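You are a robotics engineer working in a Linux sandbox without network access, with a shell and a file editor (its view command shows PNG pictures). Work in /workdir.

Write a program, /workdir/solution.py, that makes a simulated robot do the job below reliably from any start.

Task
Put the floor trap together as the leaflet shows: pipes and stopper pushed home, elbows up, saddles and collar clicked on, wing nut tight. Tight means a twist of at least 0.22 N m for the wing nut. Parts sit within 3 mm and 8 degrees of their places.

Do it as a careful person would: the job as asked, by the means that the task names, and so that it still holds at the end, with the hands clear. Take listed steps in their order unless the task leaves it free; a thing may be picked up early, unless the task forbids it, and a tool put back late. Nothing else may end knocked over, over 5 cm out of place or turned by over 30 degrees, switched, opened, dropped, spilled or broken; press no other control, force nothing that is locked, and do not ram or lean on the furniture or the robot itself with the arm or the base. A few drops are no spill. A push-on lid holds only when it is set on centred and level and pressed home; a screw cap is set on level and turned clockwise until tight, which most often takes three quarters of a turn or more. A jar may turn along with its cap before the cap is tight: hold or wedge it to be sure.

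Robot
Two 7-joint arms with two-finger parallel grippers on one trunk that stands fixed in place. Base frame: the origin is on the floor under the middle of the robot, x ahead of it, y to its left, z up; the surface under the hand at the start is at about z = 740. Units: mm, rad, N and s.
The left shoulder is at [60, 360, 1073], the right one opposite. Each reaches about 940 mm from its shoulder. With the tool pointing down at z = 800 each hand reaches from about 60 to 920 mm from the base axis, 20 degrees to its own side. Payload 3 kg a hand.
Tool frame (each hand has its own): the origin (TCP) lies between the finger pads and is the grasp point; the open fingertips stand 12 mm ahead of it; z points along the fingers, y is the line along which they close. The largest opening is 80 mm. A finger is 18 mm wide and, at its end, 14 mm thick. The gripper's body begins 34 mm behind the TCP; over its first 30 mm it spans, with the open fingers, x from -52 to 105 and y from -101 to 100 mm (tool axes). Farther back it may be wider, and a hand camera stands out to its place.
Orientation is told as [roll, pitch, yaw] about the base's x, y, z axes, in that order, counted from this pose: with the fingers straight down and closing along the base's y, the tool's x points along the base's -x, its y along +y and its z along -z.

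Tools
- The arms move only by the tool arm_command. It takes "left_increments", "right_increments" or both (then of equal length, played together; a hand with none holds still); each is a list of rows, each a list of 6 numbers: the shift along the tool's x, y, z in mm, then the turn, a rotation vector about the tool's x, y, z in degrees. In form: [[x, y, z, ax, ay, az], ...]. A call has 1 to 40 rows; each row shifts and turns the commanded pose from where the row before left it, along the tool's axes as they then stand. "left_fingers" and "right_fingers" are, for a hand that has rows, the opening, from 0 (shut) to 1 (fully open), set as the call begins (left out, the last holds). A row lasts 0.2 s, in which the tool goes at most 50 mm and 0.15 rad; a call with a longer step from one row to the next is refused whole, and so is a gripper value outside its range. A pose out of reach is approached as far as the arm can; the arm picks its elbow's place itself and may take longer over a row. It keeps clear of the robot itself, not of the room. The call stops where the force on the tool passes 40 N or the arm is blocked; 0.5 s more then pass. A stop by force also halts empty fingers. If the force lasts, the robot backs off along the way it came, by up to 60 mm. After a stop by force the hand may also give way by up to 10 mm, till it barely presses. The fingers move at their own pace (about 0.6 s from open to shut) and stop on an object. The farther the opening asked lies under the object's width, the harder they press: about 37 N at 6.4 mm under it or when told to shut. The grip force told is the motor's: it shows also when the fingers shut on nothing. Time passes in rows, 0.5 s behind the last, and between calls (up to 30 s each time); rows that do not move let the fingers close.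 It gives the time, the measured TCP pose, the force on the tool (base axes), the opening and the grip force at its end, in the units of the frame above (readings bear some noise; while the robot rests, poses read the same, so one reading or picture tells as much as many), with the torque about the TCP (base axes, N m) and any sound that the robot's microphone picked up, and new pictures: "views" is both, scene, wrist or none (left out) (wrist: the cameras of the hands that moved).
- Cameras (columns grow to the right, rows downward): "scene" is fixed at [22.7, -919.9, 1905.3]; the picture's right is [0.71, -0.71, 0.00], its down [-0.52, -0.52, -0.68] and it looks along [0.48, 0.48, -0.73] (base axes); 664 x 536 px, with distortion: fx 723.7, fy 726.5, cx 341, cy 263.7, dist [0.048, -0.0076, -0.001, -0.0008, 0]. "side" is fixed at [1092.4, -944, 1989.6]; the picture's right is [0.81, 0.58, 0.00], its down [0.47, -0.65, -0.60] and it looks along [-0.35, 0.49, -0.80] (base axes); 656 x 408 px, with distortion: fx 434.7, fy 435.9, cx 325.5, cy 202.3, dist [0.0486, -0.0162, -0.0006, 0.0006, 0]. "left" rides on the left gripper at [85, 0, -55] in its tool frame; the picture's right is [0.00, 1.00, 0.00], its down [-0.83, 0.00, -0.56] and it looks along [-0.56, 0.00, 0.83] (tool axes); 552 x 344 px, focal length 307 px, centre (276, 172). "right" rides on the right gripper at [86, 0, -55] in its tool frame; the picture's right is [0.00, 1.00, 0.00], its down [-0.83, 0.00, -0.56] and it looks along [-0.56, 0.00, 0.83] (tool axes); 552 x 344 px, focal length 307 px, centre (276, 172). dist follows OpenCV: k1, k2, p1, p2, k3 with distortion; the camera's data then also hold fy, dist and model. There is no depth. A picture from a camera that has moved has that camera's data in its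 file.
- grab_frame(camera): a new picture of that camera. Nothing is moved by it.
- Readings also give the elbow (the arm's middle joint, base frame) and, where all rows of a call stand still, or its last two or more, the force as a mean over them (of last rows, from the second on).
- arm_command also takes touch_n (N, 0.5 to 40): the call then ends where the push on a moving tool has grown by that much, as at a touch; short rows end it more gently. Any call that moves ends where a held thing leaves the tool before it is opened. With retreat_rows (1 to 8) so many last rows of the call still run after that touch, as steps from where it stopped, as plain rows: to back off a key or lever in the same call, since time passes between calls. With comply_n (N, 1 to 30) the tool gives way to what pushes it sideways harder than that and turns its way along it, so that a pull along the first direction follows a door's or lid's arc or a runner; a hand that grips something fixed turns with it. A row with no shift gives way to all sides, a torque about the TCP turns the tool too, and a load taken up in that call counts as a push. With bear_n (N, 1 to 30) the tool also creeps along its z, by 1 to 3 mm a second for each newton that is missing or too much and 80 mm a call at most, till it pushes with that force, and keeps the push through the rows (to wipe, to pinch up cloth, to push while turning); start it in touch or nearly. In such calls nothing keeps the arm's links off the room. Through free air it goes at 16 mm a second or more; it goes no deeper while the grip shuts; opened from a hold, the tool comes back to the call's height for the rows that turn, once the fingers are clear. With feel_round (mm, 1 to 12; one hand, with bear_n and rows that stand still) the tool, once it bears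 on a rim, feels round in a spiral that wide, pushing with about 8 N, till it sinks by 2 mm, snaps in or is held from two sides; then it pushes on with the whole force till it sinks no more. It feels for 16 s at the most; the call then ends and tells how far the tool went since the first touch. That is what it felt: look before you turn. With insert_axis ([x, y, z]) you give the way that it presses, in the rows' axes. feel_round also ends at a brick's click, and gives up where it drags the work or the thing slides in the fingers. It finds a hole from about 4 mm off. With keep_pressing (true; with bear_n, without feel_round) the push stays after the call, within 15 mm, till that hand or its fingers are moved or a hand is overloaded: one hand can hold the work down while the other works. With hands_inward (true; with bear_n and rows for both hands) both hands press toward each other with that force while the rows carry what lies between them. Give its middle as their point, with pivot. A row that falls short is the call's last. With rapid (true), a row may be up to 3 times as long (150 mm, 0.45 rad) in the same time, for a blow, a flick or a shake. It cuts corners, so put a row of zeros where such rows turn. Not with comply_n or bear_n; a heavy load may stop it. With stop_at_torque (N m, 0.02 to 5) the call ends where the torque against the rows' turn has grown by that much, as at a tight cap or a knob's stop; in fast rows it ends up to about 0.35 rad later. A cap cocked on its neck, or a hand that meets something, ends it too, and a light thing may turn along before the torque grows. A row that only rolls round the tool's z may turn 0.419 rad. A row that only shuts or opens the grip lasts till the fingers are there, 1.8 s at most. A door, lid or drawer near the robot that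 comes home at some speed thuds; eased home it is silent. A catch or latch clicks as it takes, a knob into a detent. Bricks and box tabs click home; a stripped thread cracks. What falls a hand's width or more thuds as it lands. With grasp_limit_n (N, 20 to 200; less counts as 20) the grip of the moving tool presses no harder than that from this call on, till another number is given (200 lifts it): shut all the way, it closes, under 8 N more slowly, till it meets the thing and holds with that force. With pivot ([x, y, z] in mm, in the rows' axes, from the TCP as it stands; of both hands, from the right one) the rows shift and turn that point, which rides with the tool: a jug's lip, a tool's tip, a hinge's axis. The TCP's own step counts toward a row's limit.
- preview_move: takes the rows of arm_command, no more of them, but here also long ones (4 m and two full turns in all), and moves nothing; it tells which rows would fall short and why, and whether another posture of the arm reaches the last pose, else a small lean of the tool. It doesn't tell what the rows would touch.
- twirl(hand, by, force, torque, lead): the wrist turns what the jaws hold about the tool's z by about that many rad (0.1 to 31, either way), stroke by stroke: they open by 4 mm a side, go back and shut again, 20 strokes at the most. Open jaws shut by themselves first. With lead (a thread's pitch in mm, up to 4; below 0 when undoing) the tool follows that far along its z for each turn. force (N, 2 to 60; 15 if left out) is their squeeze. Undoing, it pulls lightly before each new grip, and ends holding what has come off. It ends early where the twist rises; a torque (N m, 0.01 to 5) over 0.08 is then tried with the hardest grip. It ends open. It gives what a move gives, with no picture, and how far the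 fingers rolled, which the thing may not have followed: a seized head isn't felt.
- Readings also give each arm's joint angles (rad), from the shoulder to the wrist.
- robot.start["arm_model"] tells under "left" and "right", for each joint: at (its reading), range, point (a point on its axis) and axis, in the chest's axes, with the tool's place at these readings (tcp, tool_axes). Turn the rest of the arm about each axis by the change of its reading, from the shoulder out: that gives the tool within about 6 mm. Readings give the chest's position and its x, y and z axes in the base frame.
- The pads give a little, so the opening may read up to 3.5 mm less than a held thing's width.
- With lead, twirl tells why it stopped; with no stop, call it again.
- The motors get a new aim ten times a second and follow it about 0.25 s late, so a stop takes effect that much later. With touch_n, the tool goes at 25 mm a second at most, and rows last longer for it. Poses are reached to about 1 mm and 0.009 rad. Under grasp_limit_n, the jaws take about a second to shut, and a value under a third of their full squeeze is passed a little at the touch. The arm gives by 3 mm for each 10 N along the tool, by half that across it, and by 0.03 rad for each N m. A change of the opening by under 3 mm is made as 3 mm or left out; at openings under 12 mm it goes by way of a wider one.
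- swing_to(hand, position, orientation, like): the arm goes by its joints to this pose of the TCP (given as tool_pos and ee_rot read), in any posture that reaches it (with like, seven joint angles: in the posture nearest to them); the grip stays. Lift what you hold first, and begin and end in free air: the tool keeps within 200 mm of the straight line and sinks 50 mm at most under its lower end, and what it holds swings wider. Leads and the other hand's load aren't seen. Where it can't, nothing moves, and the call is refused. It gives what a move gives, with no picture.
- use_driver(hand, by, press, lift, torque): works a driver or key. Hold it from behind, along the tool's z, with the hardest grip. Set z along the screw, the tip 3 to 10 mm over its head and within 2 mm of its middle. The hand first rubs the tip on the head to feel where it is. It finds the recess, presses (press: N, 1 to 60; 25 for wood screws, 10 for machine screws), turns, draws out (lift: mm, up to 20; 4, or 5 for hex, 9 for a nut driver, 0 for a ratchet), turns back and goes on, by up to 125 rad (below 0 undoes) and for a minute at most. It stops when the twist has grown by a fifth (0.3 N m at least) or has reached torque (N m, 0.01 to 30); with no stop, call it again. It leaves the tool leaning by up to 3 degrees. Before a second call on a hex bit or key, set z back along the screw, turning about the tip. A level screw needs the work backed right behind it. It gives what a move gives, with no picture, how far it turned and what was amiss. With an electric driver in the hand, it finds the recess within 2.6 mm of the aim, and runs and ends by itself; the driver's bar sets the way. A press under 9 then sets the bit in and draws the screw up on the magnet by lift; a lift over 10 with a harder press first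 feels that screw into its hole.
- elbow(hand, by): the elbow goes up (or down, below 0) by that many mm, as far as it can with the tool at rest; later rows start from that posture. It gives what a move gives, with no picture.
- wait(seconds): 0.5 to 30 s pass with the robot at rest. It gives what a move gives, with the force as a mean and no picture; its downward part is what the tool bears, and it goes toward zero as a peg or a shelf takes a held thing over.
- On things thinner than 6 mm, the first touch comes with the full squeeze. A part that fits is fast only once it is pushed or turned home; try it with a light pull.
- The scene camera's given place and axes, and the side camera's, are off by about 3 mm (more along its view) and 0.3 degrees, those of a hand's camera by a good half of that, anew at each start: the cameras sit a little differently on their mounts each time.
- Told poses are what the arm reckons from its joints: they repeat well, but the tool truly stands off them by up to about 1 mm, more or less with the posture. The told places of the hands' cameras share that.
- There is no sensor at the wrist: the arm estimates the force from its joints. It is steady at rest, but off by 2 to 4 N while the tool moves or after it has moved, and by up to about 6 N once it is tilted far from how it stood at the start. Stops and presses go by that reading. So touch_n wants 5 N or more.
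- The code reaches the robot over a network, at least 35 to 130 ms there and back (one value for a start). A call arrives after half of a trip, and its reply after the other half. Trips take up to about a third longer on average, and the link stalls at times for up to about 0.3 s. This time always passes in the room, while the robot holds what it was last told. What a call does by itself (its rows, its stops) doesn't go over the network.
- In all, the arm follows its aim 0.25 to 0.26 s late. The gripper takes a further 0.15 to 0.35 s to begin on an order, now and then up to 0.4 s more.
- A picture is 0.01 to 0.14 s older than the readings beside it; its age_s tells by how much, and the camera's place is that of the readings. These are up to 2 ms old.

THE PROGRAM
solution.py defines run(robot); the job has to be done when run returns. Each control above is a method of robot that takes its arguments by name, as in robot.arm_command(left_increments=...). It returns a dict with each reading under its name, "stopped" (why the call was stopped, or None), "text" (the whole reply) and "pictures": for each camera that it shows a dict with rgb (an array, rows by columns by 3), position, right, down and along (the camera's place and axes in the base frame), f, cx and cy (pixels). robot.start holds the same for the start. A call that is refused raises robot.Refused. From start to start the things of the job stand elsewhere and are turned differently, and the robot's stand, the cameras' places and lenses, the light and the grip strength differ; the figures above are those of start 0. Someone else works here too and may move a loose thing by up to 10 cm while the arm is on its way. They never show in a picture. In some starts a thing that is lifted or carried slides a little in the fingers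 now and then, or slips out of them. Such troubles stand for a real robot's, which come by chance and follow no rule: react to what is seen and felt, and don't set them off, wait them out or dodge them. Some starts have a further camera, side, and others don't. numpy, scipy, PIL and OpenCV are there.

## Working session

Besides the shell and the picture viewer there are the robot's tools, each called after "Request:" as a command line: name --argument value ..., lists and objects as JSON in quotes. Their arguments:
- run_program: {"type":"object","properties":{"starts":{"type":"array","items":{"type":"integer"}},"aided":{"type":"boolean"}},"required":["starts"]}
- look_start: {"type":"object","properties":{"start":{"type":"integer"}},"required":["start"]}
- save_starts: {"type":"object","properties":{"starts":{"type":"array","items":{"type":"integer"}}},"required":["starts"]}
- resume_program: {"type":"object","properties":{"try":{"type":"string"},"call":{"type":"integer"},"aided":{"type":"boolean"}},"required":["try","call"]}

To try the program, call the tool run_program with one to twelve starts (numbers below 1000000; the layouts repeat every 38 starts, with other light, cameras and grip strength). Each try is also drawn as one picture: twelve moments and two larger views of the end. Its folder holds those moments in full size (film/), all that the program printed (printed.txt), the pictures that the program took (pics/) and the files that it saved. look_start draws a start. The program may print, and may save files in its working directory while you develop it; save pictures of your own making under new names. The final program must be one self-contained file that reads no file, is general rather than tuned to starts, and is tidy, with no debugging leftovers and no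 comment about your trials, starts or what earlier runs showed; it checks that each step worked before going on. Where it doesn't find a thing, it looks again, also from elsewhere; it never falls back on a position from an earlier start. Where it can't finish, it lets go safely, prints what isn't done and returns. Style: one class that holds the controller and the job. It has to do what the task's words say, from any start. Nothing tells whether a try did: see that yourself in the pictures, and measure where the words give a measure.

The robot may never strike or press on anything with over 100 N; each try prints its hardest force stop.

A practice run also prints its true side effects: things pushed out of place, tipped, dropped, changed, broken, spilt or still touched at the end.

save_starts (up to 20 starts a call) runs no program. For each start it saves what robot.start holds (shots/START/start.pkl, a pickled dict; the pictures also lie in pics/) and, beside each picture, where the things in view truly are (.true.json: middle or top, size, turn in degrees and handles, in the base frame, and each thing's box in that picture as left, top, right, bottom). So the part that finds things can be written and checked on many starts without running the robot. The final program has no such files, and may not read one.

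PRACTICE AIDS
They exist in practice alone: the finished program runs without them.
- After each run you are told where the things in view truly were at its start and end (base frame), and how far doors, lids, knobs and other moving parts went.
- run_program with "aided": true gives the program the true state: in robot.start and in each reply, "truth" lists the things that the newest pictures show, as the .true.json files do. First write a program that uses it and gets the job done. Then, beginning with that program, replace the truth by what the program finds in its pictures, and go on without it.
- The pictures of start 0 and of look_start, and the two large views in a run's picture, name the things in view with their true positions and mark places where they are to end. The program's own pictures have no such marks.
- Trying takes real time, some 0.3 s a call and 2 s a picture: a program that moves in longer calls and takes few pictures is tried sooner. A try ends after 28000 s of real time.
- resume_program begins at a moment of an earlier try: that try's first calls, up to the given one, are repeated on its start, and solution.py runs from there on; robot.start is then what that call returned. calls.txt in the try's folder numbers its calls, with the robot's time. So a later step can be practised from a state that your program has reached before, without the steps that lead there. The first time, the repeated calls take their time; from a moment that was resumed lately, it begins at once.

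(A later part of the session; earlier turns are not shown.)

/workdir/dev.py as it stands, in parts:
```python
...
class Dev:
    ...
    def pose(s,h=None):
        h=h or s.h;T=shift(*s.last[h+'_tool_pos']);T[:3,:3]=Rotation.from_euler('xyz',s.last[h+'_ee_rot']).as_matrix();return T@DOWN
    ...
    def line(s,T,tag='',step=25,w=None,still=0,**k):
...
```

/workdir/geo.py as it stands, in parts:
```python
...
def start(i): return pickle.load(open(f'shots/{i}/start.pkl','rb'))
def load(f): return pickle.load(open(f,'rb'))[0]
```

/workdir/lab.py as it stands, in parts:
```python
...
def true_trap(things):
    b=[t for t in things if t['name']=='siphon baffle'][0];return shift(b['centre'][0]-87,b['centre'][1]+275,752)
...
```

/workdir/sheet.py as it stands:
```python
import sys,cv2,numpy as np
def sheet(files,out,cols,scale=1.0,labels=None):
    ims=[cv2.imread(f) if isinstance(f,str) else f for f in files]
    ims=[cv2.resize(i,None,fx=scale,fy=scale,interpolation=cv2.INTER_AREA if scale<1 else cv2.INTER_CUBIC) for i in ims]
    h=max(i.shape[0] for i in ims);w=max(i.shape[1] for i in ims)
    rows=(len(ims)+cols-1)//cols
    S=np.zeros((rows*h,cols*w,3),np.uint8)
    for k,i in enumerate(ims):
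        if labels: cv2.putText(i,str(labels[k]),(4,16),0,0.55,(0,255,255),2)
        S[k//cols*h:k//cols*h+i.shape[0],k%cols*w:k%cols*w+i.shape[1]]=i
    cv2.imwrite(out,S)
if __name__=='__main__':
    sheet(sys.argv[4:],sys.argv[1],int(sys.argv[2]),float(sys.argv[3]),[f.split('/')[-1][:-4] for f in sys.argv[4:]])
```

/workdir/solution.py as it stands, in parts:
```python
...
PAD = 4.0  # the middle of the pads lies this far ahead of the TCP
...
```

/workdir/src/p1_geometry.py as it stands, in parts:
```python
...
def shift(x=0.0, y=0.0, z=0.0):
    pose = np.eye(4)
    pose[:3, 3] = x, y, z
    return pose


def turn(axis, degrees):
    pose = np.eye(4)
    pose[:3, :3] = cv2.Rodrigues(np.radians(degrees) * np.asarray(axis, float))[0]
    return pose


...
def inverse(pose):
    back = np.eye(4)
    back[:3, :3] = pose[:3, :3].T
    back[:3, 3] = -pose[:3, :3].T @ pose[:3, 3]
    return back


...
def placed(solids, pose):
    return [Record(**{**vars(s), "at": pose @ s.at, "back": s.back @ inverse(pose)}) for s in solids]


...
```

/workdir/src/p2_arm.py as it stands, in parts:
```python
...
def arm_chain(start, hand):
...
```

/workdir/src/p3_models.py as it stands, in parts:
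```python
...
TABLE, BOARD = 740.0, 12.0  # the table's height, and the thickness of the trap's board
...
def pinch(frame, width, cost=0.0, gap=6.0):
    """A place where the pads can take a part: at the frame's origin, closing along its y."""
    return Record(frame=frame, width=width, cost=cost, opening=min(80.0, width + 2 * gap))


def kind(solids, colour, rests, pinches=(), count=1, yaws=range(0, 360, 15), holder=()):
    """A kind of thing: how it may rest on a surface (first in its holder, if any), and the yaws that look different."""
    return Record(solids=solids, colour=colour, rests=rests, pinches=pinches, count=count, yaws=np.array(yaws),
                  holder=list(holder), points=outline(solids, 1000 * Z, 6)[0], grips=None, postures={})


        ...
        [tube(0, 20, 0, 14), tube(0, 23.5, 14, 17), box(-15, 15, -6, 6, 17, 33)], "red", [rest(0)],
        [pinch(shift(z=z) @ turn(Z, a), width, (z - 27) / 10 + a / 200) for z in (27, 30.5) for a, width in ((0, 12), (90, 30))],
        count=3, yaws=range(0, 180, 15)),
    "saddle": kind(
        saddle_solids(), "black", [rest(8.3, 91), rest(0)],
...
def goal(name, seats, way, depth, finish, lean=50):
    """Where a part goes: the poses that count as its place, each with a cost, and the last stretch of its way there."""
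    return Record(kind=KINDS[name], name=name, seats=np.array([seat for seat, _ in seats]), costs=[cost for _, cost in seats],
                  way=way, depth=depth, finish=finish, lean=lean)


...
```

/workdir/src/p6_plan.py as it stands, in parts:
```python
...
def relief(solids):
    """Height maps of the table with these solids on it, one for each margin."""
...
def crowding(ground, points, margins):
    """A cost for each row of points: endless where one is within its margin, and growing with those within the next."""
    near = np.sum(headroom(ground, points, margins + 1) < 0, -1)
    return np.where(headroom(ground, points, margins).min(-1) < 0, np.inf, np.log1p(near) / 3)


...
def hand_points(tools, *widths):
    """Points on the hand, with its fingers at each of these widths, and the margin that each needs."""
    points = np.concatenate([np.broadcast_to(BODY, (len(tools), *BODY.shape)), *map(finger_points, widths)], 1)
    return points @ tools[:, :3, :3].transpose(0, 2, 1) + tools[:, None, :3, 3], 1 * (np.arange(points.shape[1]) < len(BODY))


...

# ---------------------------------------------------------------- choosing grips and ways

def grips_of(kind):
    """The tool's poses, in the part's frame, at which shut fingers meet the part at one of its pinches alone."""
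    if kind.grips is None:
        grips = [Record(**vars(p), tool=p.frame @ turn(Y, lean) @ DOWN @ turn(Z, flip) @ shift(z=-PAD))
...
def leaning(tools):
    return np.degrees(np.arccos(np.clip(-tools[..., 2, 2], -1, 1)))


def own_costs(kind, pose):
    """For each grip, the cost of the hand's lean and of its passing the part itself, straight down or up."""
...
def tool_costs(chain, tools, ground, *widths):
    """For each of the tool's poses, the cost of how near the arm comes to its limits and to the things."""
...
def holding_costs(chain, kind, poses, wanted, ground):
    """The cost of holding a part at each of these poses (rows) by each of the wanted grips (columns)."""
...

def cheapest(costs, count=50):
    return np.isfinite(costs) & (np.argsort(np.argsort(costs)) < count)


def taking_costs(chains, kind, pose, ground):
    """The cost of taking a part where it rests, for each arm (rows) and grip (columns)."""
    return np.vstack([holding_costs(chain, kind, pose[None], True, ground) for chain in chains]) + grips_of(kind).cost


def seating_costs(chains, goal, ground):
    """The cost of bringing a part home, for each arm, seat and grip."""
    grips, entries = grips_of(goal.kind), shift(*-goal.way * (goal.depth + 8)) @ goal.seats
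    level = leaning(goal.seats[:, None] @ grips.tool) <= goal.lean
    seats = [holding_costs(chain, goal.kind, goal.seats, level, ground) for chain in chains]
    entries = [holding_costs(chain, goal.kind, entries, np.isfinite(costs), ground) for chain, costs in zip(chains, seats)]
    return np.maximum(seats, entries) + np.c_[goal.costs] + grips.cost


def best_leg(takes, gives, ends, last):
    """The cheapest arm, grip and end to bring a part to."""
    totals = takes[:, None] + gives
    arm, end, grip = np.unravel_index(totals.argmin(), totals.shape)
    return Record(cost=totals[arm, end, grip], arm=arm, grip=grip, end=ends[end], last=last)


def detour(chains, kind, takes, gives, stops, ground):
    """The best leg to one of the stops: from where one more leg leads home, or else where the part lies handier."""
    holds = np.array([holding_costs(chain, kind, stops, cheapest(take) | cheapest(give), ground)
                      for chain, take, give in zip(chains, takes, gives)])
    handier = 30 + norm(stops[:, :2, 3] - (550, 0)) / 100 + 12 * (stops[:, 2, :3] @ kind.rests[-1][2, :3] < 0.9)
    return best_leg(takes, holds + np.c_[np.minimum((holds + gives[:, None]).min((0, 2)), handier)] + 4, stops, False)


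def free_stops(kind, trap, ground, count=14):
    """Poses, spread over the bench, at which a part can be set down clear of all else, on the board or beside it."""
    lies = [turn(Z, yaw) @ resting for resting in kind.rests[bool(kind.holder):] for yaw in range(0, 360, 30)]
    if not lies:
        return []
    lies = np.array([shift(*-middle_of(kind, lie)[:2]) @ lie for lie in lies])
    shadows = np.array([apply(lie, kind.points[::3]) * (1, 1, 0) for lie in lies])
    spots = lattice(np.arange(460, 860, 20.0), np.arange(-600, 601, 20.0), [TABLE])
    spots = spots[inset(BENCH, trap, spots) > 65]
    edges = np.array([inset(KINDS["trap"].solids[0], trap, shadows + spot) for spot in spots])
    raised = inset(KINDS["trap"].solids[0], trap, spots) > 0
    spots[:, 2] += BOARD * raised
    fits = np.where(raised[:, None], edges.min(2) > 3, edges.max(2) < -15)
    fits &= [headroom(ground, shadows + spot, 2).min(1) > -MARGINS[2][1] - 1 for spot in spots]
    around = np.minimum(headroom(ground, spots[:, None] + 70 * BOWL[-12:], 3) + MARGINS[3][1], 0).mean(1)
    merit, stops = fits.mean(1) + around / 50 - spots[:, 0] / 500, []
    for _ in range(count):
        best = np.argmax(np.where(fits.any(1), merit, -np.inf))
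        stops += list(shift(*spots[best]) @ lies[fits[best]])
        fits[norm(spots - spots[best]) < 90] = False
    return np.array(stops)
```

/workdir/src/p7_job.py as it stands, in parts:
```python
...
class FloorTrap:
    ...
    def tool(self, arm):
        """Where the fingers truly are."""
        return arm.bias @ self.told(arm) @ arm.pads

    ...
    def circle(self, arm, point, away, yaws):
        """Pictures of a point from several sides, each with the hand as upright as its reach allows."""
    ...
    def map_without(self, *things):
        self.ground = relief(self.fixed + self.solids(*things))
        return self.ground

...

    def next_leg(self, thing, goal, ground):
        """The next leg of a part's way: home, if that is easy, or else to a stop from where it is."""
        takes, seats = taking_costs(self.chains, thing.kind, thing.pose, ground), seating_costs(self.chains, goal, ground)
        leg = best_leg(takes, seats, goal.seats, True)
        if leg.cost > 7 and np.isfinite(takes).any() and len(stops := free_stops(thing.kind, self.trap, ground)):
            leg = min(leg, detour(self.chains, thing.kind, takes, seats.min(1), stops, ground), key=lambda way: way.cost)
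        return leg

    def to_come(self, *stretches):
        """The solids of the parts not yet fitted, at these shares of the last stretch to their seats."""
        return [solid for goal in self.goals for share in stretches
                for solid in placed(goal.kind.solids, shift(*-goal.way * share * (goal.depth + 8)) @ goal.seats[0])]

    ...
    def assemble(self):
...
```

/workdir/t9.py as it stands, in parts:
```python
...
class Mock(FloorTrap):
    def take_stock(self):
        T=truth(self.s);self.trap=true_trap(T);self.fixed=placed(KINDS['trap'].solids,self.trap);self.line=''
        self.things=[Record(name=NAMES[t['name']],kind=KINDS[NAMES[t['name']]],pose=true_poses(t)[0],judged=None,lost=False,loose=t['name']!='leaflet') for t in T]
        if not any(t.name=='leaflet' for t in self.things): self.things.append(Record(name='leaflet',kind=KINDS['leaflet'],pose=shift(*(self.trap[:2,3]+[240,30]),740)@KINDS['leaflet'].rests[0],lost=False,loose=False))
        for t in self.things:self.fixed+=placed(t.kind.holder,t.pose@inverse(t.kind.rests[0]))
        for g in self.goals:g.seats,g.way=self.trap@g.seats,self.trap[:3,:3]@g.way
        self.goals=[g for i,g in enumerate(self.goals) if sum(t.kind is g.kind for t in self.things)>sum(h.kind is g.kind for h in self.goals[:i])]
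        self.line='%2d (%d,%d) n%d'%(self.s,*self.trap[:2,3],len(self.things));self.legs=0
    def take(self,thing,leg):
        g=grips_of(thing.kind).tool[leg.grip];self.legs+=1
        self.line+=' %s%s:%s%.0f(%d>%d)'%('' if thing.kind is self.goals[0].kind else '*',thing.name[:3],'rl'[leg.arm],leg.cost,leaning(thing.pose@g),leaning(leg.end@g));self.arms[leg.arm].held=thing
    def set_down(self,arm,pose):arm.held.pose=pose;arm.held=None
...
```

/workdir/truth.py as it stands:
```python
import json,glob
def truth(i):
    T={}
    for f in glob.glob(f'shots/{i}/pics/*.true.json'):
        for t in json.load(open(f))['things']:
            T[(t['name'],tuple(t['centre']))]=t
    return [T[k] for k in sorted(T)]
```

```bash
cd /workdir; export OMP_NUM_THREADS=1; cat > t15.py <<'E'
from t9 import *
class M(Mock):
    def advance(self,goal):
        if goal.name=='saddle' and sum(g.name=='saddle' for g in self.goals)==2:raise SystemError
        return super().advance(goal)
ims=[]
for s in map(int,sys.argv[1:]):
    m=M(Record(start=st));m.s=s
    try:m.assemble()
    except SystemError:pass
    k=KINDS['saddle'];ground=m.map_without();g=grips_of(k)
    lie=own_costs(k,shift(z=740)@k.rests[0]);up=own_costs(k,shift(z=740)@k.rests[1]);both=np.isfinite(lie)&np.isfinite(up)
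    if not ims:
        for i in np.flatnonzero(both):print(g.width[i],g.tool[i][:3,3].round(),leaning(k.rests[0]@g.tool[i]).round(),leaning(g.tool[i]).round(),'cam up' if g.tool[i][2,0]>0 else 'cam down',round(g.cost[i],2),round(lie[i]+up[i],1))
    both&=g.tool[:,2,0]>0
    t0=time.time();stops=free_stops(k,m.trap,ground,60);stops=stops[stops[:,2,2]>0.9];print(len(stops),both.sum())
    im=cv2.applyColorMap(np.clip((ground[0]-740)*2,0,255).astype(np.uint8),cv2.COLORMAP_BONE);im=cv2.resize(im,None,fx=2,fy=2)
    for ch,col in zip(m.chains,((0,0,255),(0,255,0))):
        h=holding_costs(ch,k,stops,both,ground)
        for p,c in zip(stops,h):
            a=(p[:2,3]-ORIGIN)[::-1].astype(int);cv2.circle(im,tuple(a),3,(255,255,0),-1)
            if np.isfinite(c).any():
                t=p@g.tool[c.argmin()];b=(p[:2,3]-(40 if col[1] else 25)*t[:2,2]-ORIGIN)[::-1].astype(int);cv2.line(im,tuple(a),tuple(b),col,2)
    print(time.time()-t0);ims.append(im[200:840,200:1500][::-1,::-1].copy())
sheet(ims,'tmp/a.png',1,1,sys.argv[1:])
E
python3 t15.py 5 0
```

```text
28.0 [-4.  0. 54.] 11.0 80.0 cam down 0.0 7.6
28.0 [-4.  0. 54.] 11.0 80.0 cam up 0.14 7.6
28.0 [-4.  0. 54.] 21.0 70.0 cam down 0.0 6.3
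28.0 [-4.  0. 54.] 21.0 70.0 cam up 0.0 6.3
28.0 [-3.  0. 56.] 41.0 50.0 cam down 0.0 5.0
28.0 [-3.  0. 56.] 41.0 50.0 cam up 0.0 5.0
28.0 [-3.  0. 56.] 51.0 40.0 cam down 0.0 5.1
28.0 [-3.  0. 56.] 51.0 40.0 cam up 0.0 5.1
28.0 [-2.  0. 56.] 61.0 30.0 cam down 0.0 5.5
28.0 [-2.  0. 56.] 61.0 30.0 cam up 0.0 5.5
28.0 [-1.  0. 57.] 71.0 20.0 cam down 0.0 6.4
28.0 [-1.  0. 57.] 71.0 20.0 cam up 0.0 6.4
28.0 [-1.  0. 57.] 81.0 10.0 cam down 0.0 7.7
28.0 [-1.  0. 57.] 81.0 10.0 cam up 0.0 7.7
28.0 [-4.  0. 57.] 11.0 80.0 cam down 0.3 7.2
28.0 [-4.  0. 57.] 11.0 80.0 cam up 0.46 7.2
28.0 [-4.  0. 57.] 21.0 70.0 cam down 0.3 5.9
28.0 [-4.  0. 57.] 21.0 70.0 cam up 0.3 5.9
28.0 [-3.  0. 58.] 31.0 60.0 cam down 0.3 5.1
28.0 [-3.  0. 58.] 31.0 60.0 cam up 0.3 5.1
28.0 [-3.  0. 59.] 41.0 50.0 cam down 0.3 4.6
28.0 [-3.  0. 59.] 41.0 50.0 cam up 0.3 4.6
28.0 [-3.  0. 59.] 51.0 40.0 cam down 0.3 4.7
28.0 [-3.  0. 59.] 51.0 40.0 cam up 0.3 4.7
28.0 [-2.  0. 59.] 61.0 30.0 cam down 0.3 5.1
28.0 [-2.  0. 59.] 61.0 30.0 cam up 0.3 5.1
28.0 [-1.  0. 60.] 71.0 20.0 cam down 0.3 6.0
28.0 [-1.  0. 60.] 71.0 20.0 cam up 0.3 6.0
28.0 [-1.  0. 60.] 81.0 10.0 cam down 0.3 7.4
28.0 [-1.  0. 60.] 81.0 10.0 cam up 0.3 7.4
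28.0 [ 1.  0. 54.] 11.0 80.0 cam down 0.5 7.6
28.0 [ 1.  0. 54.] 11.0 80.0 cam up 0.84 7.6
28.0 [ 2.  0. 56.] 41.0 50.0 cam down 0.5 5.0
28.0 [ 2.  0. 56.] 41.0 50.0 cam up 0.5 5.0
28.0 [ 2.  0. 56.] 51.0 40.0 cam down 0.5 5.1
28.0 [ 2.  0. 56.] 51.0 40.0 cam up 0.5 5.1
28.0 [ 3.  0. 56.] 61.0 30.0 cam down 0.5 5.5
28.0 [ 3.  0. 56.] 61.0 30.0 cam up 0.5 5.5
28.0 [ 4.  0. 57.] 71.0 20.0 cam down 0.5 6.3
28.0 [ 4.  0. 57.] 71.0 20.0 cam up 0.5 6.3
28.0 [ 4.  0. 57.] 81.0 10.0 cam down 0.5 7.7
28.0 [ 4.  0. 57.] 81.0 10.0 cam up 0.5 7.7
28.0 [ 1.  0. 57.] 11.0 80.0 cam down 0.8 7.2
28.0 [ 1.  0. 57.] 11.0 80.0 cam up 1.19 7.2
28.0 [ 1.  0. 57.] 21.0 70.0 cam down 0.8 6.1
28.0 [ 1.  0. 57.] 21.0 70.0 cam up 0.95 6.1
28.0 [ 2.  0. 58.] 31.0 60.0 cam down 0.8 5.1
28.0 [ 2.  0. 58.] 31.0 60.0 cam up 0.8 5.1
28.0 [ 2.  0. 59.] 41.0 50.0 cam down 0.8 4.6
28.0 [ 2.  0. 59.] 41.0 50.0 cam up 0.8 4.6
28.0 [ 2.  0. 59.] 51.0 40.0 cam down 0.8 4.7
28.0 [ 2.  0. 59.] 51.0 40.0 cam up 0.8 4.7
28.0 [ 3.  0. 59.] 61.0 30.0 cam down 0.8 5.1
28.0 [ 3.  0. 59.] 61.0 30.0 cam up 0.8 5.1
28.0 [ 4.  0. 60.] 71.0 20.0 cam down 0.8 6.0
28.0 [ 4.  0. 60.] 71.0 20.0 cam up 0.8 6.0
28.0 [ 4.  0. 60.] 81.0 10.0 cam down 0.8 7.4
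28.0 [ 4.  0. 60.] 81.0 10.0 cam up 0.8 7.4
28.0 [-9.  0. 54.] 11.0 80.0 cam down 0.5 7.6
28.0 [-9.  0. 54.] 11.0 80.0 cam up 0.55 7.6
28.0 [-9.  0. 54.] 21.0 70.0 cam down 0.5 6.3
28.0 [-9.  0. 54.] 21.0 70.0 cam up 0.5 6.3
28.0 [-8.  0. 56.] 41.0 50.0 cam down 0.5 5.0
28.0 [-8.  0. 56.] 41.0 50.0 cam up 0.5 5.0
28.0 [-8.  0. 56.] 51.0 40.0 cam down 0.5 5.1
28.0 [-8.  0. 56.] 51.0 40.0 cam up 0.5 5.1
28.0 [-7.  0. 56.] 61.0 30.0 cam down 0.5 5.4
28.0 [-7.  0. 56.] 61.0 30.0 cam up 0.5 5.4
28.0 [-6.  0. 57.] 71.0 20.0 cam down 0.5 6.3
28.0 [-6.  0. 57.] 71.0 20.0 cam up 0.5 6.3
28.0 [-6.  0. 57.] 81.0 10.0 cam down 0.5 7.7
28.0 [-6.  0. 57.] 81.0 10.0 cam up 0.5 7.7
28.0 [-9.  0. 57.] 11.0 80.0 cam down 0.8 7.2
28.0 [-9.  0. 57.] 11.0 80.0 cam up 0.86 7.2
28.0 [-9.  0. 57.] 21.0 70.0 cam down 0.8 5.9
28.0 [-9.  0. 57.] 21.0 70.0 cam up 0.8 5.9
28.0 [-8.  0. 58.] 31.0 60.0 cam down 0.8 5.1
28.0 [-8.  0. 58.] 31.0 60.0 cam up 0.8 5.1
28.0 [-8.  0. 59.] 41.0 50.0 cam down 0.8 4.6
28.0 [-8.  0. 59.] 41.0 50.0 cam up 0.8 4.6
28.0 [-8.  0. 59.] 51.0 40.0 cam down 0.8 4.7
28.0 [-8.  0. 59.] 51.0 40.0 cam up 0.8 4.7
28.0 [-7.  0. 59.] 61.0 30.0 cam down 0.8 5.2
28.0 [-7.  0. 59.] 61.0 30.0 cam up 0.8 5.2
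28.0 [-6.  0. 60.] 71.0 20.0 cam down 0.8 6.0
28.0 [-6.  0. 60.] 71.0 20.0 cam up 0.8 6.0
28.0 [-6.  0. 60.] 81.0 10.0 cam down 0.8 7.4
28.0 [-6.  0. 60.] 81.0 10.0 cam up 0.8 7.4
176 44
1.5305192470550537
200 44
1.6238517761230469
```

View /workdir/tmp/a.png

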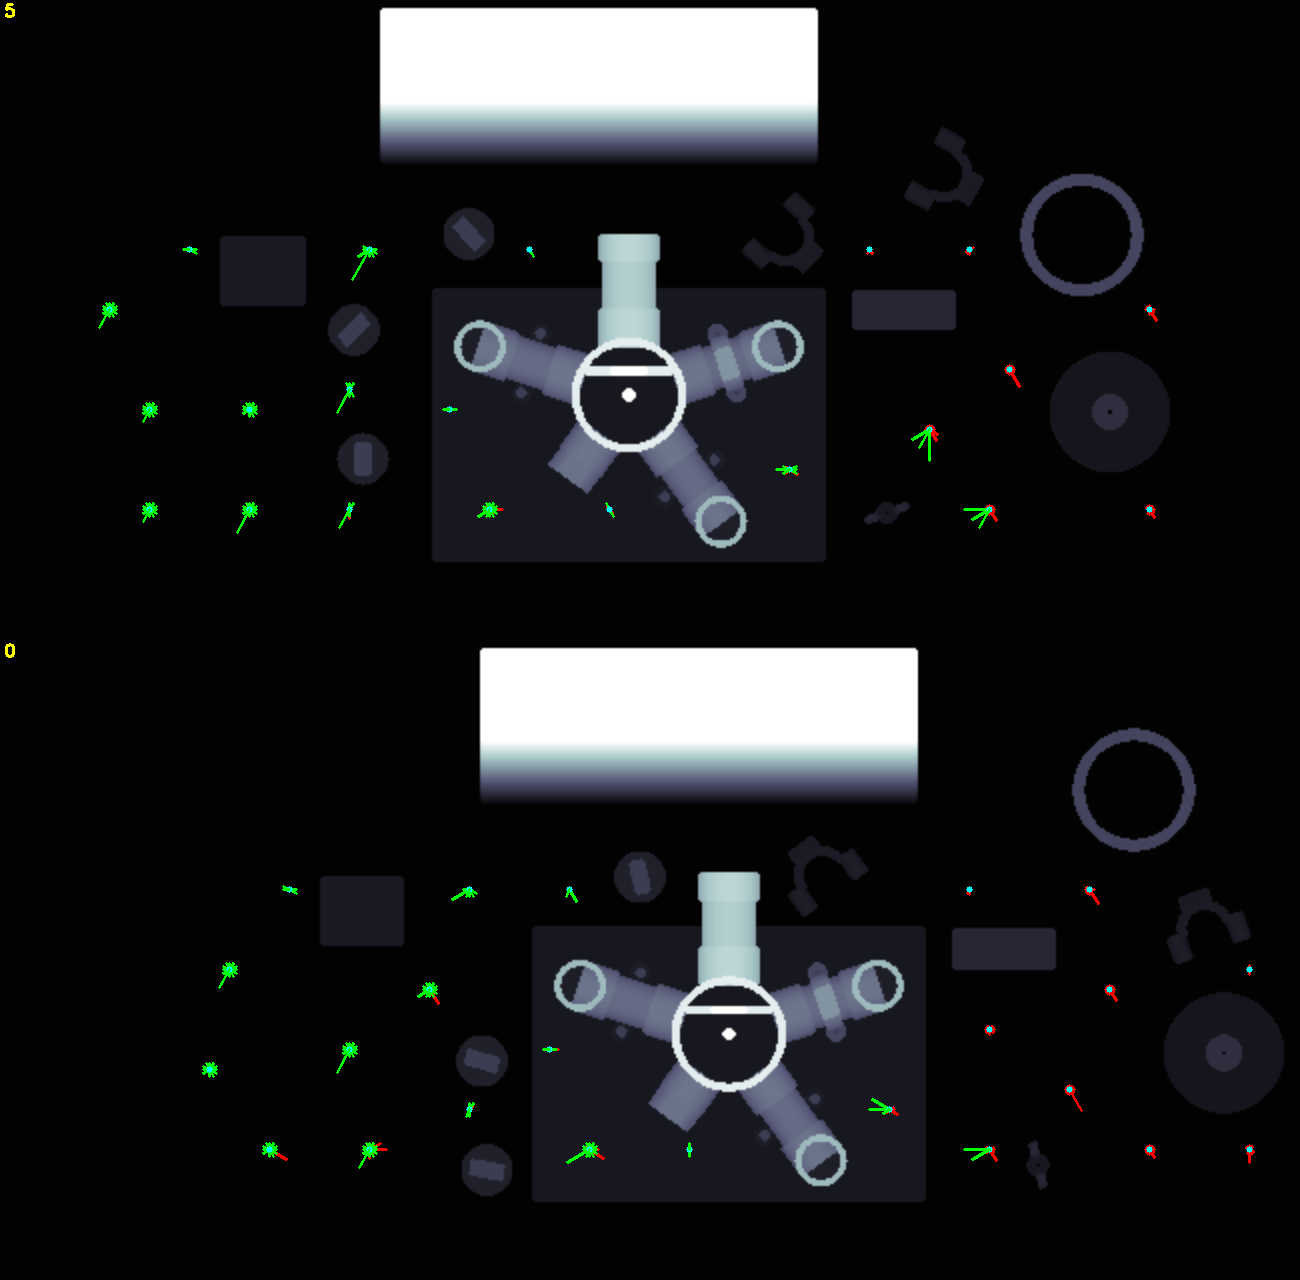

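```bash
cd /workdir; export OMP_NUM_THREADS=1; sed -i 's/both&=g.tool\[:,2,0\]>0/both\&=(g.tool[:,2,0]>0)\&(leaning(g.tool)>65)/; s/    if not ims:/    if 0:/' t15.py; python3 t15.py 5 0
```

```text
176 11
0.4456145763397217
200 11
0.4747428894042969
```

View /workdir/tmp/a.png

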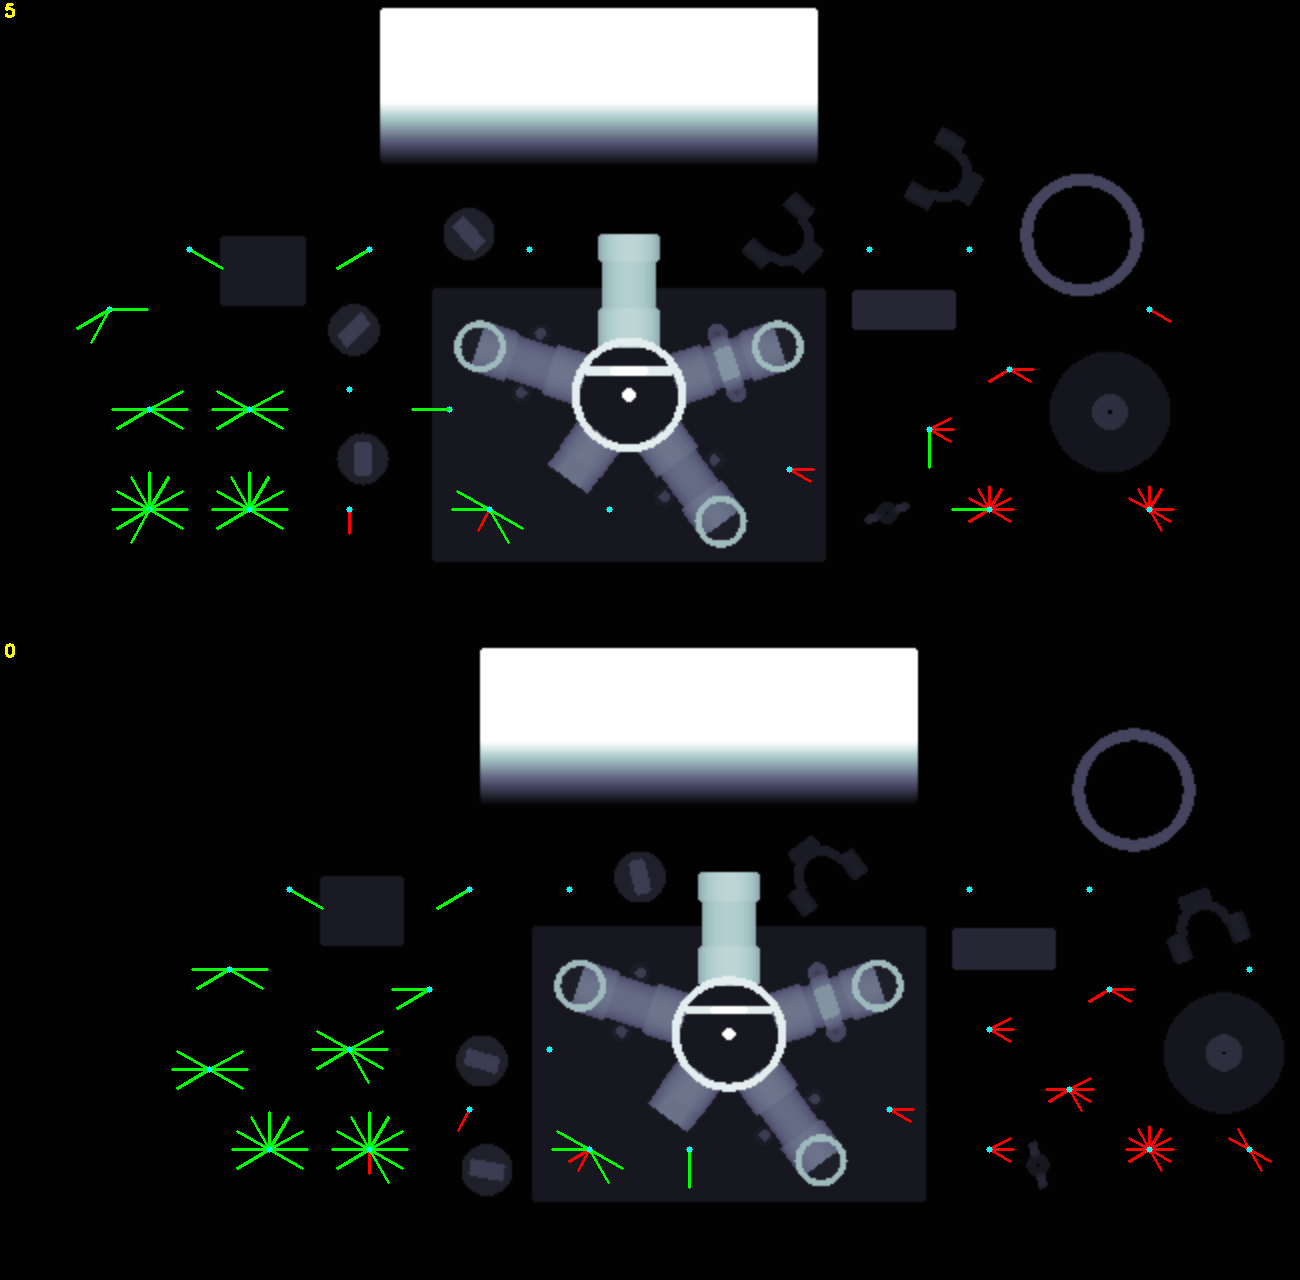

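```bash
cd /workdir; export OMP_NUM_THREADS=1; python3 - <<'E'
s=open('src/p3_models.py').read()
s=s.replace('''for z in (27, 30.5) for a, width in ((0, 12), (90, 30))],
''','''for z in (27, 30.5) for a, width in ((0, 12), (90, 30))]
        + [pinch(shift(z=15.5) @ turn(Z, a), 47, 1.5) for a in range(0, 180, 15)],
''')
open('src/p3_models.py','w').write(s)
s=open('src/p6_plan.py').read()
a=s.index('def cheapest');b=s.index('def seating_costs')
s=s[:a]+'''def cheapest(costs, count=24):
    return np.isfinite(costs) & (np.argsort(np.argsort(costs)) < count)


def skewed(tools, degrees):
    """The tool's poses, turned about the upright through the pads. Shutting fingers turn a light part into line."""
    turned = turn(Z, degrees) @ tools
    turned[..., 3] += (tools - turned) @ (0, 0, PAD, 1)
    return turned


def taking_costs(chains, kind, pose, ground, skews=SKEWS):
    """The cost of taking a part where it rests, for each arm and grip; askew only where it does not go well straight."""
    grips, own = grips_of(kind), own_costs(kind, pose)
    costs = np.full((len(skews), len(chains), len(own)), np.inf)
    costs[0] = [holding_costs(chain, kind, pose[None], True, ground)[0] for chain in chains]
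    if costs.min() > 5:
        ground, able = np.maximum(ground, relief(placed(kind.solids, pose))), np.isfinite(own)
        for row, skew in zip(costs[1:], skews[1:]):
            tools = skewed(pose @ grips.tool[able], skew)
            row[:, able] = [tool_costs(chain, tools, ground, grips.opening[able]) + own[able] + abs(skew) / 4 for chain in chains]
    return costs + grips.cost


'''+s[b:]
a=s.index('def best_leg');b=s.index('def free_stops')
s=s[:a]+'''def best_leg(takes, gives, ends, last):
    """The cheapest arm, grip and end to bring a part to."""
    totals = takes.min(0)[:, None] + gives
    arm, end, grip = np.unravel_index(totals.argmin(), totals.shape)
    return Record(cost=totals[arm, end, grip], arm=arm, grip=grip, skew=SKEWS[takes[:, arm, grip].argmin()], end=ends[end], last=last)


def detour(chains, kind, takes, gives, stops, ground):
    """The first leg of the cheapest way home by way of one or more of the stops."""
    grips = grips_of(kind)
    rests = np.array([shift(700, 0, TABLE) @ resting for resting in kind.rests[bool(kind.holder):]])
    bare = crowding(relief([]), *hand_points((rests[:, None] @ grips.tool).reshape(-1, 4, 4), np.tile(grips.opening, len(rests))))
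    handy = cheapest(np.sum(bare.reshape(len(rests), -1) + [own_costs(kind, pose) for pose in rests], 0) + grips.cost)
    holds = np.array([holding_costs(chain, kind, stops, cheapest(take) | cheapest(give) | handy, ground)
                      for chain, take, give in zip(chains, takes.min(0), gives)]) + 2
    for _ in range(3):
        onward = np.c_[(holds + gives[:, None]).min((0, 2))]
        gives = np.minimum(gives, (holds + onward).min(1) + grips.cost)
    return best_leg(takes, holds + onward, stops, False)


'''+s[b:]
s=s.replace('''# ---------------------------------------------------------------- choosing grips and ways
''','''# ---------------------------------------------------------------- choosing grips and ways

SKEWS = (0, 7, -7, 14, -14, 21, -21)

''')
s=s.replace('def taking_costs(chains, kind, pose, ground, skews=SKEWS)','def taking_costs(chains, kind, pose, ground)').replace('len(skews)','len(SKEWS)').replace('skews[1:]','SKEWS[1:]')
open('src/p6_plan.py','w').write(s)
s=open('src/p7_job.py').read()
a=s.index('    def next_leg');b=s.index('    def to_come')
s=s[:a]+s[b:]
open('src/p7_job.py','w').write(s)
s=open('t9.py').read()
s=s.replace("""(%d>%d)'%(""","""(%d>%d)%s'%(""").replace("leaning(leg.end@g));","leaning(leg.end@g),'s%d'%leg.skew if leg.skew else '');")
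open('t9.py','w').write(s)
E
cat > t13.py <<'E'
from t10 import *
for s in [int(a) for a in sys.argv[1:]] or range(38):
    m=Mock(Record(start=st));m.s=s;m.take_stock();line=''
    for th in m.things:
        if not th.loose:continue
        p=(inverse(m.trap)@th.pose)[:3,3]
        if p[0]>110 and abs(p[1])<165:
            g=m.map_without(th);c=taking_costs(m.chains,th.kind,th.pose,g);k,a,i=np.unravel_index(c.argmin(),c.shape);G=grips_of(th.kind)
            line+=' | %s %s cost %.1f n%d %s skew %d w%.0f lean %.0f'%(th.name,p[:2].round(),c.min(),np.isfinite(c).sum(),'rl'[a],SKEWS[k],G.width[i],leaning(th.pose@G.tool[i]))
    print(s,int(m.trap[0,3]),line)
E
time python3 t13.py
```

```text
0 695  | saddle [ 142. -106.] cost 1.6 n2 r skew 0 w16 lean 9 | bung [157.  89.] cost 5.0 n1 l skew 0 w47 lean 40
1 644  | bung [151.   5.] cost 1.4 n11 l skew 0 w12 lean 0 | bung [194. 160.] cost 0.5 n24 l skew 0 w12 lean 10
2 644  | saddle [ 179. -127.] cost 2.4 n2 r skew 0 w16 lean 19 | bung [197.  37.] cost 9.4 n1 l skew 21 w30 lean 40
3 644  | saddle [ 193. -135.] cost 1.0 n23 r skew 0 w16 lean 1 | bung [164.  83.] cost 2.1 n4 l skew 0 w47 lean 20
4 644  | saddle [136. -26.] cost 2.4 n1 r skew 0 w8 lean 1 | bung [160.  96.] cost 2.1 n10 l skew 0 w47 lean 20
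5 694  | saddle [ 172. -140.] cost 1.9 n12 r skew 0 w16 lean 11 | bung [161. 160.] cost 1.0 n40 l skew 0 w12 lean 20
6 695 
7 694  | bung [181.  56.] cost inf n0 r skew 0 w12 lean 0
8 644  | bung [175.  49.] cost 4.1 n8 l skew 7 w12 lean 20
9 644  | saddle [ 197. -102.] cost 0.8 n17 r skew 0 w28 lean 1 | bung [170. 117.] cost 0.9 n45 l skew 0 w30 lean 10
10 694  | saddle [144. -32.] cost 2.4 n2 r skew 0 w28 lean 10 | bung [168. 152.] cost 1.7 n20 l skew 0 w30 lean 20
11 645  | bung [182. 153.] cost 0.7 n31 l skew 0 w12 lean 10
12 695 
13 644  | saddle [ 180. -142.] cost 0.2 n42 r skew 0 w28 lean 0 | bung [186. 135.] cost 1.4 n22 l skew 0 w12 lean 20
14 644  | bung [150.  10.] cost 2.0 n10 r skew 0 w30 lean 0
15 644  | saddle [ 199. -115.] cost 1.8 n15 r skew 0 w17 lean 1 | bung [163. 119.] cost 0.9 n62 l skew 0 w30 lean 10
16 694  | bung [146.  75.] cost 0.5 n10 l skew 0 w12 lean 10 | bung [152. 149.] cost 0.5 n44 l skew 0 w12 lean 10
17 644  | bung [176. 111.] cost 0.5 n27 l skew 0 w12 lean 10
18 644  | saddle [ 195. -121.] cost 1.0 n26 r skew 0 w16 lean 1 | bung [178. 154.] cost 0.5 n32 l skew 0 w12 lean 10
19 644  | saddle [ 129. -131.] cost 0.8 n19 r skew 0 w28 lean 9 | bung [193. 112.] cost 1.0 n22 l skew 0 w12 lean 20
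20 694  | saddle [139. -73.] cost inf n0 r skew 0 w28 lean 91 | bung [180. 102.] cost 1.0 n12 l skew 0 w12 lean 20
21 694  | bung [161. 114.] cost 1.5 n19 l skew 0 w30 lean 10
22 694  | saddle [ 188. -101.] cost 3.3 n4 r skew 0 w16 lean 21
23 644  | saddle [170. -33.] cost 1.7 n3 r skew 0 w16 lean 11
24 644  | bung [179. -36.] cost 3.3 n2 r skew -7 w12 lean 10
25 645  | saddle [ 149. -108.] cost 1.1 n8 r skew 0 w16 lean 9 | bung [172.  93.] cost 0.5 n26 l skew 0 w12 lean 10
26 644 
27 644 
28 694  | saddle [181. -85.] cost 4.2 n2 r skew -7 w16 lean 19
29 645  | saddle [ 168. -140.] cost 1.1 n11 r skew 0 w16 lean 9 | bung [142.  51.] cost 5.2 n2 l skew 7 w47 lean 10 | bung [155. 155.] cost 0.5 n64 l skew 0 w12 lean 10
30 695  | saddle [171. -56.] cost inf n0 r skew 0 w28 lean 91
31 644  | saddle [ 179. -163.] cost 2.3 n3 r skew 0 w16 lean 19 | bung [162.  82.] cost 2.1 n3 l skew 0 w47 lean 20 | bung [178. -93.] cost 0.5 n11 r skew 0 w12 lean 0
32 644  | saddle [ 209. -119.] cost 0.8 n15 r skew 0 w28 lean 1 | bung [183.  91.] cost 2.3 n7 l skew 0 w30 lean 30
33 644  | bung [147. 107.] cost 0.8 n22 l skew 0 w12 lean 10 | bung [160. -99.] cost 0.7 n16 r skew 0 w30 lean 0
34 644  | saddle [193. -12.] cost 4.7 n2 r skew 7 w17 lean 10 | bung [172. 122.] cost 0.5 n33 l skew 0 w12 lean 10
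35 644  | saddle [ 155. -113.] cost 3.6 n8 r skew 7 w17 lean 1 | bung [177.  94.] cost 0.8 n28 l skew 0 w12 lean 0
36 644  | bung [152.  32.] cost 7.2 n3 l skew 21 w30 lean 10
37 694  | saddle [ 176. -156.] cost 4.7 n8 r skew -7 w16 lean 19 | bung [173.  64.] cost 3.0 n3 l skew 0 w30 lean 30
real	0m9.408s
user	0m9.018s
sys	0m0.262s
```

```bash
cd /workdir; export OMP_NUM_THREADS=1; python3 - <<'E'
from lab import *
from truth import truth
for s in range(38):
    st=pickle.load(open(f'shots/{s}/start.pkl','rb'));c=arm_chain(st,'right');T=truth(s)
    print(s,st['chest position'],np.round(st['chest axes'][0],3),c.points[0].round(),true_trap(T)[:3,3].round(),len(T),st['right_tool_pos'])
print([ (t['name'],t['centre']) for t in truth(7)])
E
```

```text
0 [0.0, -0.1, 1072.9] [1. 0. 0.] [  60. -360. 1073.] [695. -80. 752.] 15 [537.8, -295.4, 1163.1]
1 [-0.1, 0.1, 1073.2] [ 1. -0.  0.] [  60. -360. 1073.] [644.  70. 752.] 15 [520.2, -205.2, 1133.7]
2 [-0.1, 0.2, 1073.1] [ 1. -0.  0.] [  60. -360. 1073.] [644. -80. 752.] 15 [623.3, -249.3, 1066.2]
3 [-0.1, -0.2, 1073.0] [ 1. -0.  0.] [  60. -360. 1073.] [644. -80. 752.] 15 [558.4, -272.0, 1161.5]
4 [0.1, -0.1, 1072.9] [ 1. -0.  0.] [  60. -360. 1073.] [644. -80. 752.] 15 [519.3, -199.4, 1108.2]
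5 [-0.2, 0.1, 1073.0] [ 1. -0.  0.] [  60. -360. 1073.] [694.  20. 752.] 15 [559.6, -176.2, 1122.0]
6 [0.1, 0.1, 1073.1] [1. 0. 0.] [  60. -360. 1073.] [695.  20. 752.] 15 [506.7, -169.9, 1064.9]
7 [0.0, -0.2, 1073.0] [ 1. -0.  0.] [  60. -360. 1073.] [694. -80. 752.] 15 [637.0, -262.8, 1074.0]
8 [0.2, -0.0, 1073.0] [ 1. -0.  0.] [  60. -360. 1073.] [644. -80. 752.] 15 [647.4, -207.8, 1160.7]
9 [-0.0, -0.0, 1072.9] [ 1. -0.  0.] [  60. -360. 1073.] [644.  20. 752.] 15 [603.4, -233.9, 1122.8]
10 [0.0, 0.0, 1073.0] [ 1. -0.  0.] [  60. -360. 1073.] [694. -30. 752.] 15 [595.1, -179.9, 1092.8]
11 [0.1, -0.3, 1072.9] [1. 0. 0.] [  60. -360. 1073.] [645. -80. 752.] 15 [565.2, -300.0, 1083.4]
12 [-0.0, 0.0, 1072.9] [1. 0. 0.] [  60. -360. 1073.] [695.  70. 752.] 15 [663.8, -92.5, 1154.5]
13 [0.2, 0.1, 1073.0] [ 1. -0.  0.] [  60. -360. 1073.] [644. -80. 752.] 15 [482.0, -179.5, 1124.4]
14 [0.0, -0.1, 1073.1] [ 1. -0.  0.] [  60. -360. 1073.] [644. -80. 752.] 15 [511.4, -282.7, 1085.1]
15 [-0.0, -0.2, 1073.1] [ 1. -0.  0.] [  60. -360. 1073.] [644. -30. 752.] 15 [494.8, -170.7, 1130.8]
16 [-0.0, 0.0, 1073.0] [ 1. -0.  0.] [  60. -360. 1073.] [694.  70. 752.] 15 [498.3, -164.7, 1100.7]
17 [0.1, -0.1, 1073.0] [ 1. -0.  0.] [  60. -360. 1073.] [644. -30. 752.] 15 [641.1, -245.0, 1113.1]
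18 [-0.1, -0.1, 1073.1] [ 1. -0.  0.] [  60. -360. 1073.] [644. -80. 752.] 15 [520.5, -209.0, 1117.6]
19 [-0.1, -0.0, 1072.8] [ 1. -0.  0.] [  60. -360. 1073.] [644. -30. 752.] 15 [650.5, -179.7, 1084.3]
20 [-0.0, -0.1, 1073.1] [ 1. -0.  0.] [  60. -360. 1073.] [694.  70. 752.] 15 [536.2, -135.6, 1100.8]
21 [0.1, -0.1, 1072.9] [ 1. -0.  0.] [  60. -360. 1073.] [694.  20. 752.] 15 [501.7, -137.6, 1067.6]
22 [-0.0, -0.2, 1073.0] [ 1. -0.  0.] [  60. -360. 1073.] [694.  20. 752.] 15 [655.3, -223.4, 1101.1]
23 [-0.0, -0.2, 1073.0] [ 1. -0.  0.] [  60. -360. 1073.] [644. -80. 752.] 15 [466.8, -248.2, 1159.7]
24 [0.0, -0.1, 1072.8] [ 1. -0.  0.] [  60. -360. 1073.] [644. -80. 752.] 15 [546.8, -226.7, 1071.3]
25 [-0.1, -0.1, 1073.0] [1. 0. 0.] [  60. -360. 1073.] [645.  20. 752.] 15 [639.7, -123.8, 1064.0]
26 [0.0, -0.2, 1072.9] [ 1. -0.  0.] [  60. -360. 1073.] [644.  20. 752.] 15 [579.6, -234.1, 1115.5]
27 [-0.1, 0.1, 1073.2] [ 1. -0.  0.] [  60. -360. 1073.] [644.  20. 752.] 15 [540.4, -146.9, 1110.4]
28 [-0.2, 0.0, 1072.9] [ 1. -0.  0.] [  60. -360. 1073.] [ 694. -130.  752.] 15 [470.2, -280.3, 1150.8]
29 [-0.2, 0.1, 1072.9] [1. 0. 0.] [  60. -360. 1073.] [645. -80. 752.] 15 [481.6, -264.5, 1148.9]
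30 [-0.2, -0.1, 1072.9] [1. 0. 0.] [  60. -360. 1073.] [695. -30. 752.] 15 [549.5, -131.7, 1069.9]
31 [-0.0, 0.0, 1073.0] [ 1. -0.  0.] [  60. -360. 1073.] [644. -80. 752.] 15 [506.3, -267.4, 1134.2]
32 [0.0, -0.1, 1073.1] [ 1. -0.  0.] [  60. -360. 1073.] [644. -80. 752.] 15 [593.0, -296.0, 1165.8]
33 [-0.1, -0.0, 1073.1] [ 1. -0.  0.] [  60. -360. 1073.] [644. -80. 752.] 15 [521.1, -195.0, 1103.5]
34 [0.1, 0.1, 1073.0] [ 1. -0.  0.] [  60. -360. 1073.] [644. -30. 752.] 15 [634.3, -245.7, 1116.9]
35 [-0.2, -0.1, 1072.9] [ 1. -0.  0.] [  60. -360. 1073.] [644.  70. 752.] 15 [496.6, -165.1, 1109.4]
36 [-0.1, 0.0, 1073.0] [ 1. -0.  0.] [  60. -360. 1073.] [644. -30. 752.] 15 [627.1, -260.4, 1146.4]
37 [0.1, 0.0, 1073.0] [ 1. -0.  0.] [  60. -360. 1073.] [694.  20. 752.] 15 [569.2, -173.5, 1102.9]
[('blanking stopper', [835.0, 156.0, 763.0]), ('inlet branch', [564.0, 291.0, 777.0]), ('inlet branch', [632.0, 299.0, 777.0]), ('inlet branch', [731.0, 307.0, 777.0]), ('outlet pipe', [818.0, 294.0, 772.0]), ('pipe saddle', [502.0, -568.0, 748.0]), ('pipe saddle', [579.0, -414.0, 748.0]), ('pipe saddle', [673.0, -329.0, 748.0]), ('riser collar', [859.0, -526.0, 759.0]), ('sealing lid', [646.0, -553.0, 752.0]), ('siphon baffle', [781.0, -355.0, 787.0]), ('test bung', [559.0, 164.0, 756.0]), ('test bung', [650.0, 183.0, 756.0]), ('test bung', [875.0, -24.0, 756.0]), ('wing nut', [516.0, -293.0, 750.0])]
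```

Request:
look_start --start 7

```text
clock: 0.0
left_tool_pos: [474.4, 242.4, 1083.8]
left_ee_rot: [0.0, 0.0, 0.0]
left_wrist_force: [0.0, 0.0, 0.0]
left_wrist_torque: [0.0, 0.0, 0.0]
left_gripper_width: 80.0
left_gripper_force: 0.0
left_joint angles: [0.12, -0.368, 0.145, 2.421, 0.058, 1.084, 0.229]
left_elbow: [21.0, 352.9, 1397.0]
right_tool_pos: [637.0, -262.8, 1074.0]
right_ee_rot: [0.0, 0.002, 0.0]
right_wrist_force: [0.0, 0.0, 0.0]
right_wrist_torque: [0.0, 0.0, 0.0]
right_gripper_width: 80.0
right_gripper_force: 0.1
right_joint angles: [0.08, 0.112, 0.089, 1.922, -0.01, 1.11, 0.175]
right_elbow: [176.0, -343.0, 1378.1]
chest position: [0.0, -0.2, 1073.0]
chest axes: [[1.0, -0.0002, 0.0], [0.0002, 1.0, 0.0], [0.0, 0.0, 1.0]]
pictures: runs/015_start7/pics/000_scene.png, runs/015_start7/pics/000_right.png, runs/015_start7/pics/000_left.png, runs/015_start7/pics/000_side.png
```

View /workdir/runs/015_start7/pics/000_side.png

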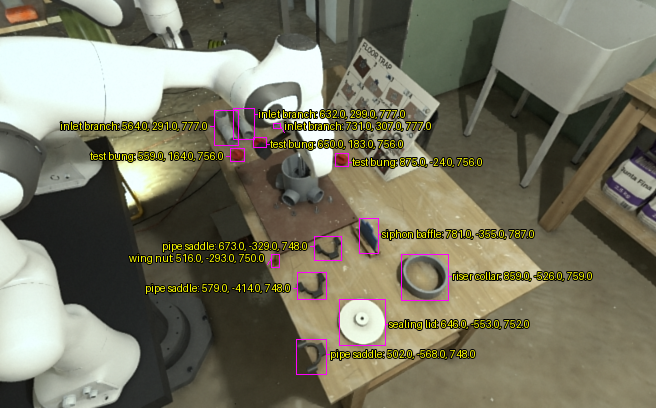

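```bash
cd /workdir; python3 - <<'E'
import pickle,numpy as np
st=pickle.load(open('shots/7/start.pkl','rb'))
for k,v in st['arm_model']['right'].items():print(k,v)
E
```

```text
at [0.08063, 0.11083, 0.08954, 1.92161, -0.01012, 1.11038, 0.17383]
range [[-2.86234, 2.86234], [-1.72788, 1.72788], [-2.86234, 2.86234], [0.10472, 3.03687], [-2.86234, 2.86234], [-0.57596, 3.12414], [-3.64774, 2.07694]]
point [[60.0, -360.0, 0.0], [60.0, -360.0, 0.0], [94.9, -357.2, 314.1], [175.7, -343.3, 305.0], [550.6, -278.1, 207.9], [550.6, -278.1, 207.9], [637.2, -262.8, 100.8]]
axis [[0.0, 0.0, 1.0], [-0.0806, 0.9968, 0.0], [0.1103, 0.0089, 0.9939], [-0.1688, 0.9856, 0.0099], [0.8819, 0.1555, -0.4451], [-0.1732, 0.9849, 0.0009], [-0.0011, 0.0007, -1.0]]
slides [False, False, False, False, False, False, False]
tcp [637.1, -262.7, 0.8]
tool_axes [[-1.0, -0.0002, 0.0011], [-0.0002, 1.0, 0.0007], [-0.0011, 0.0007, -1.0]]
```

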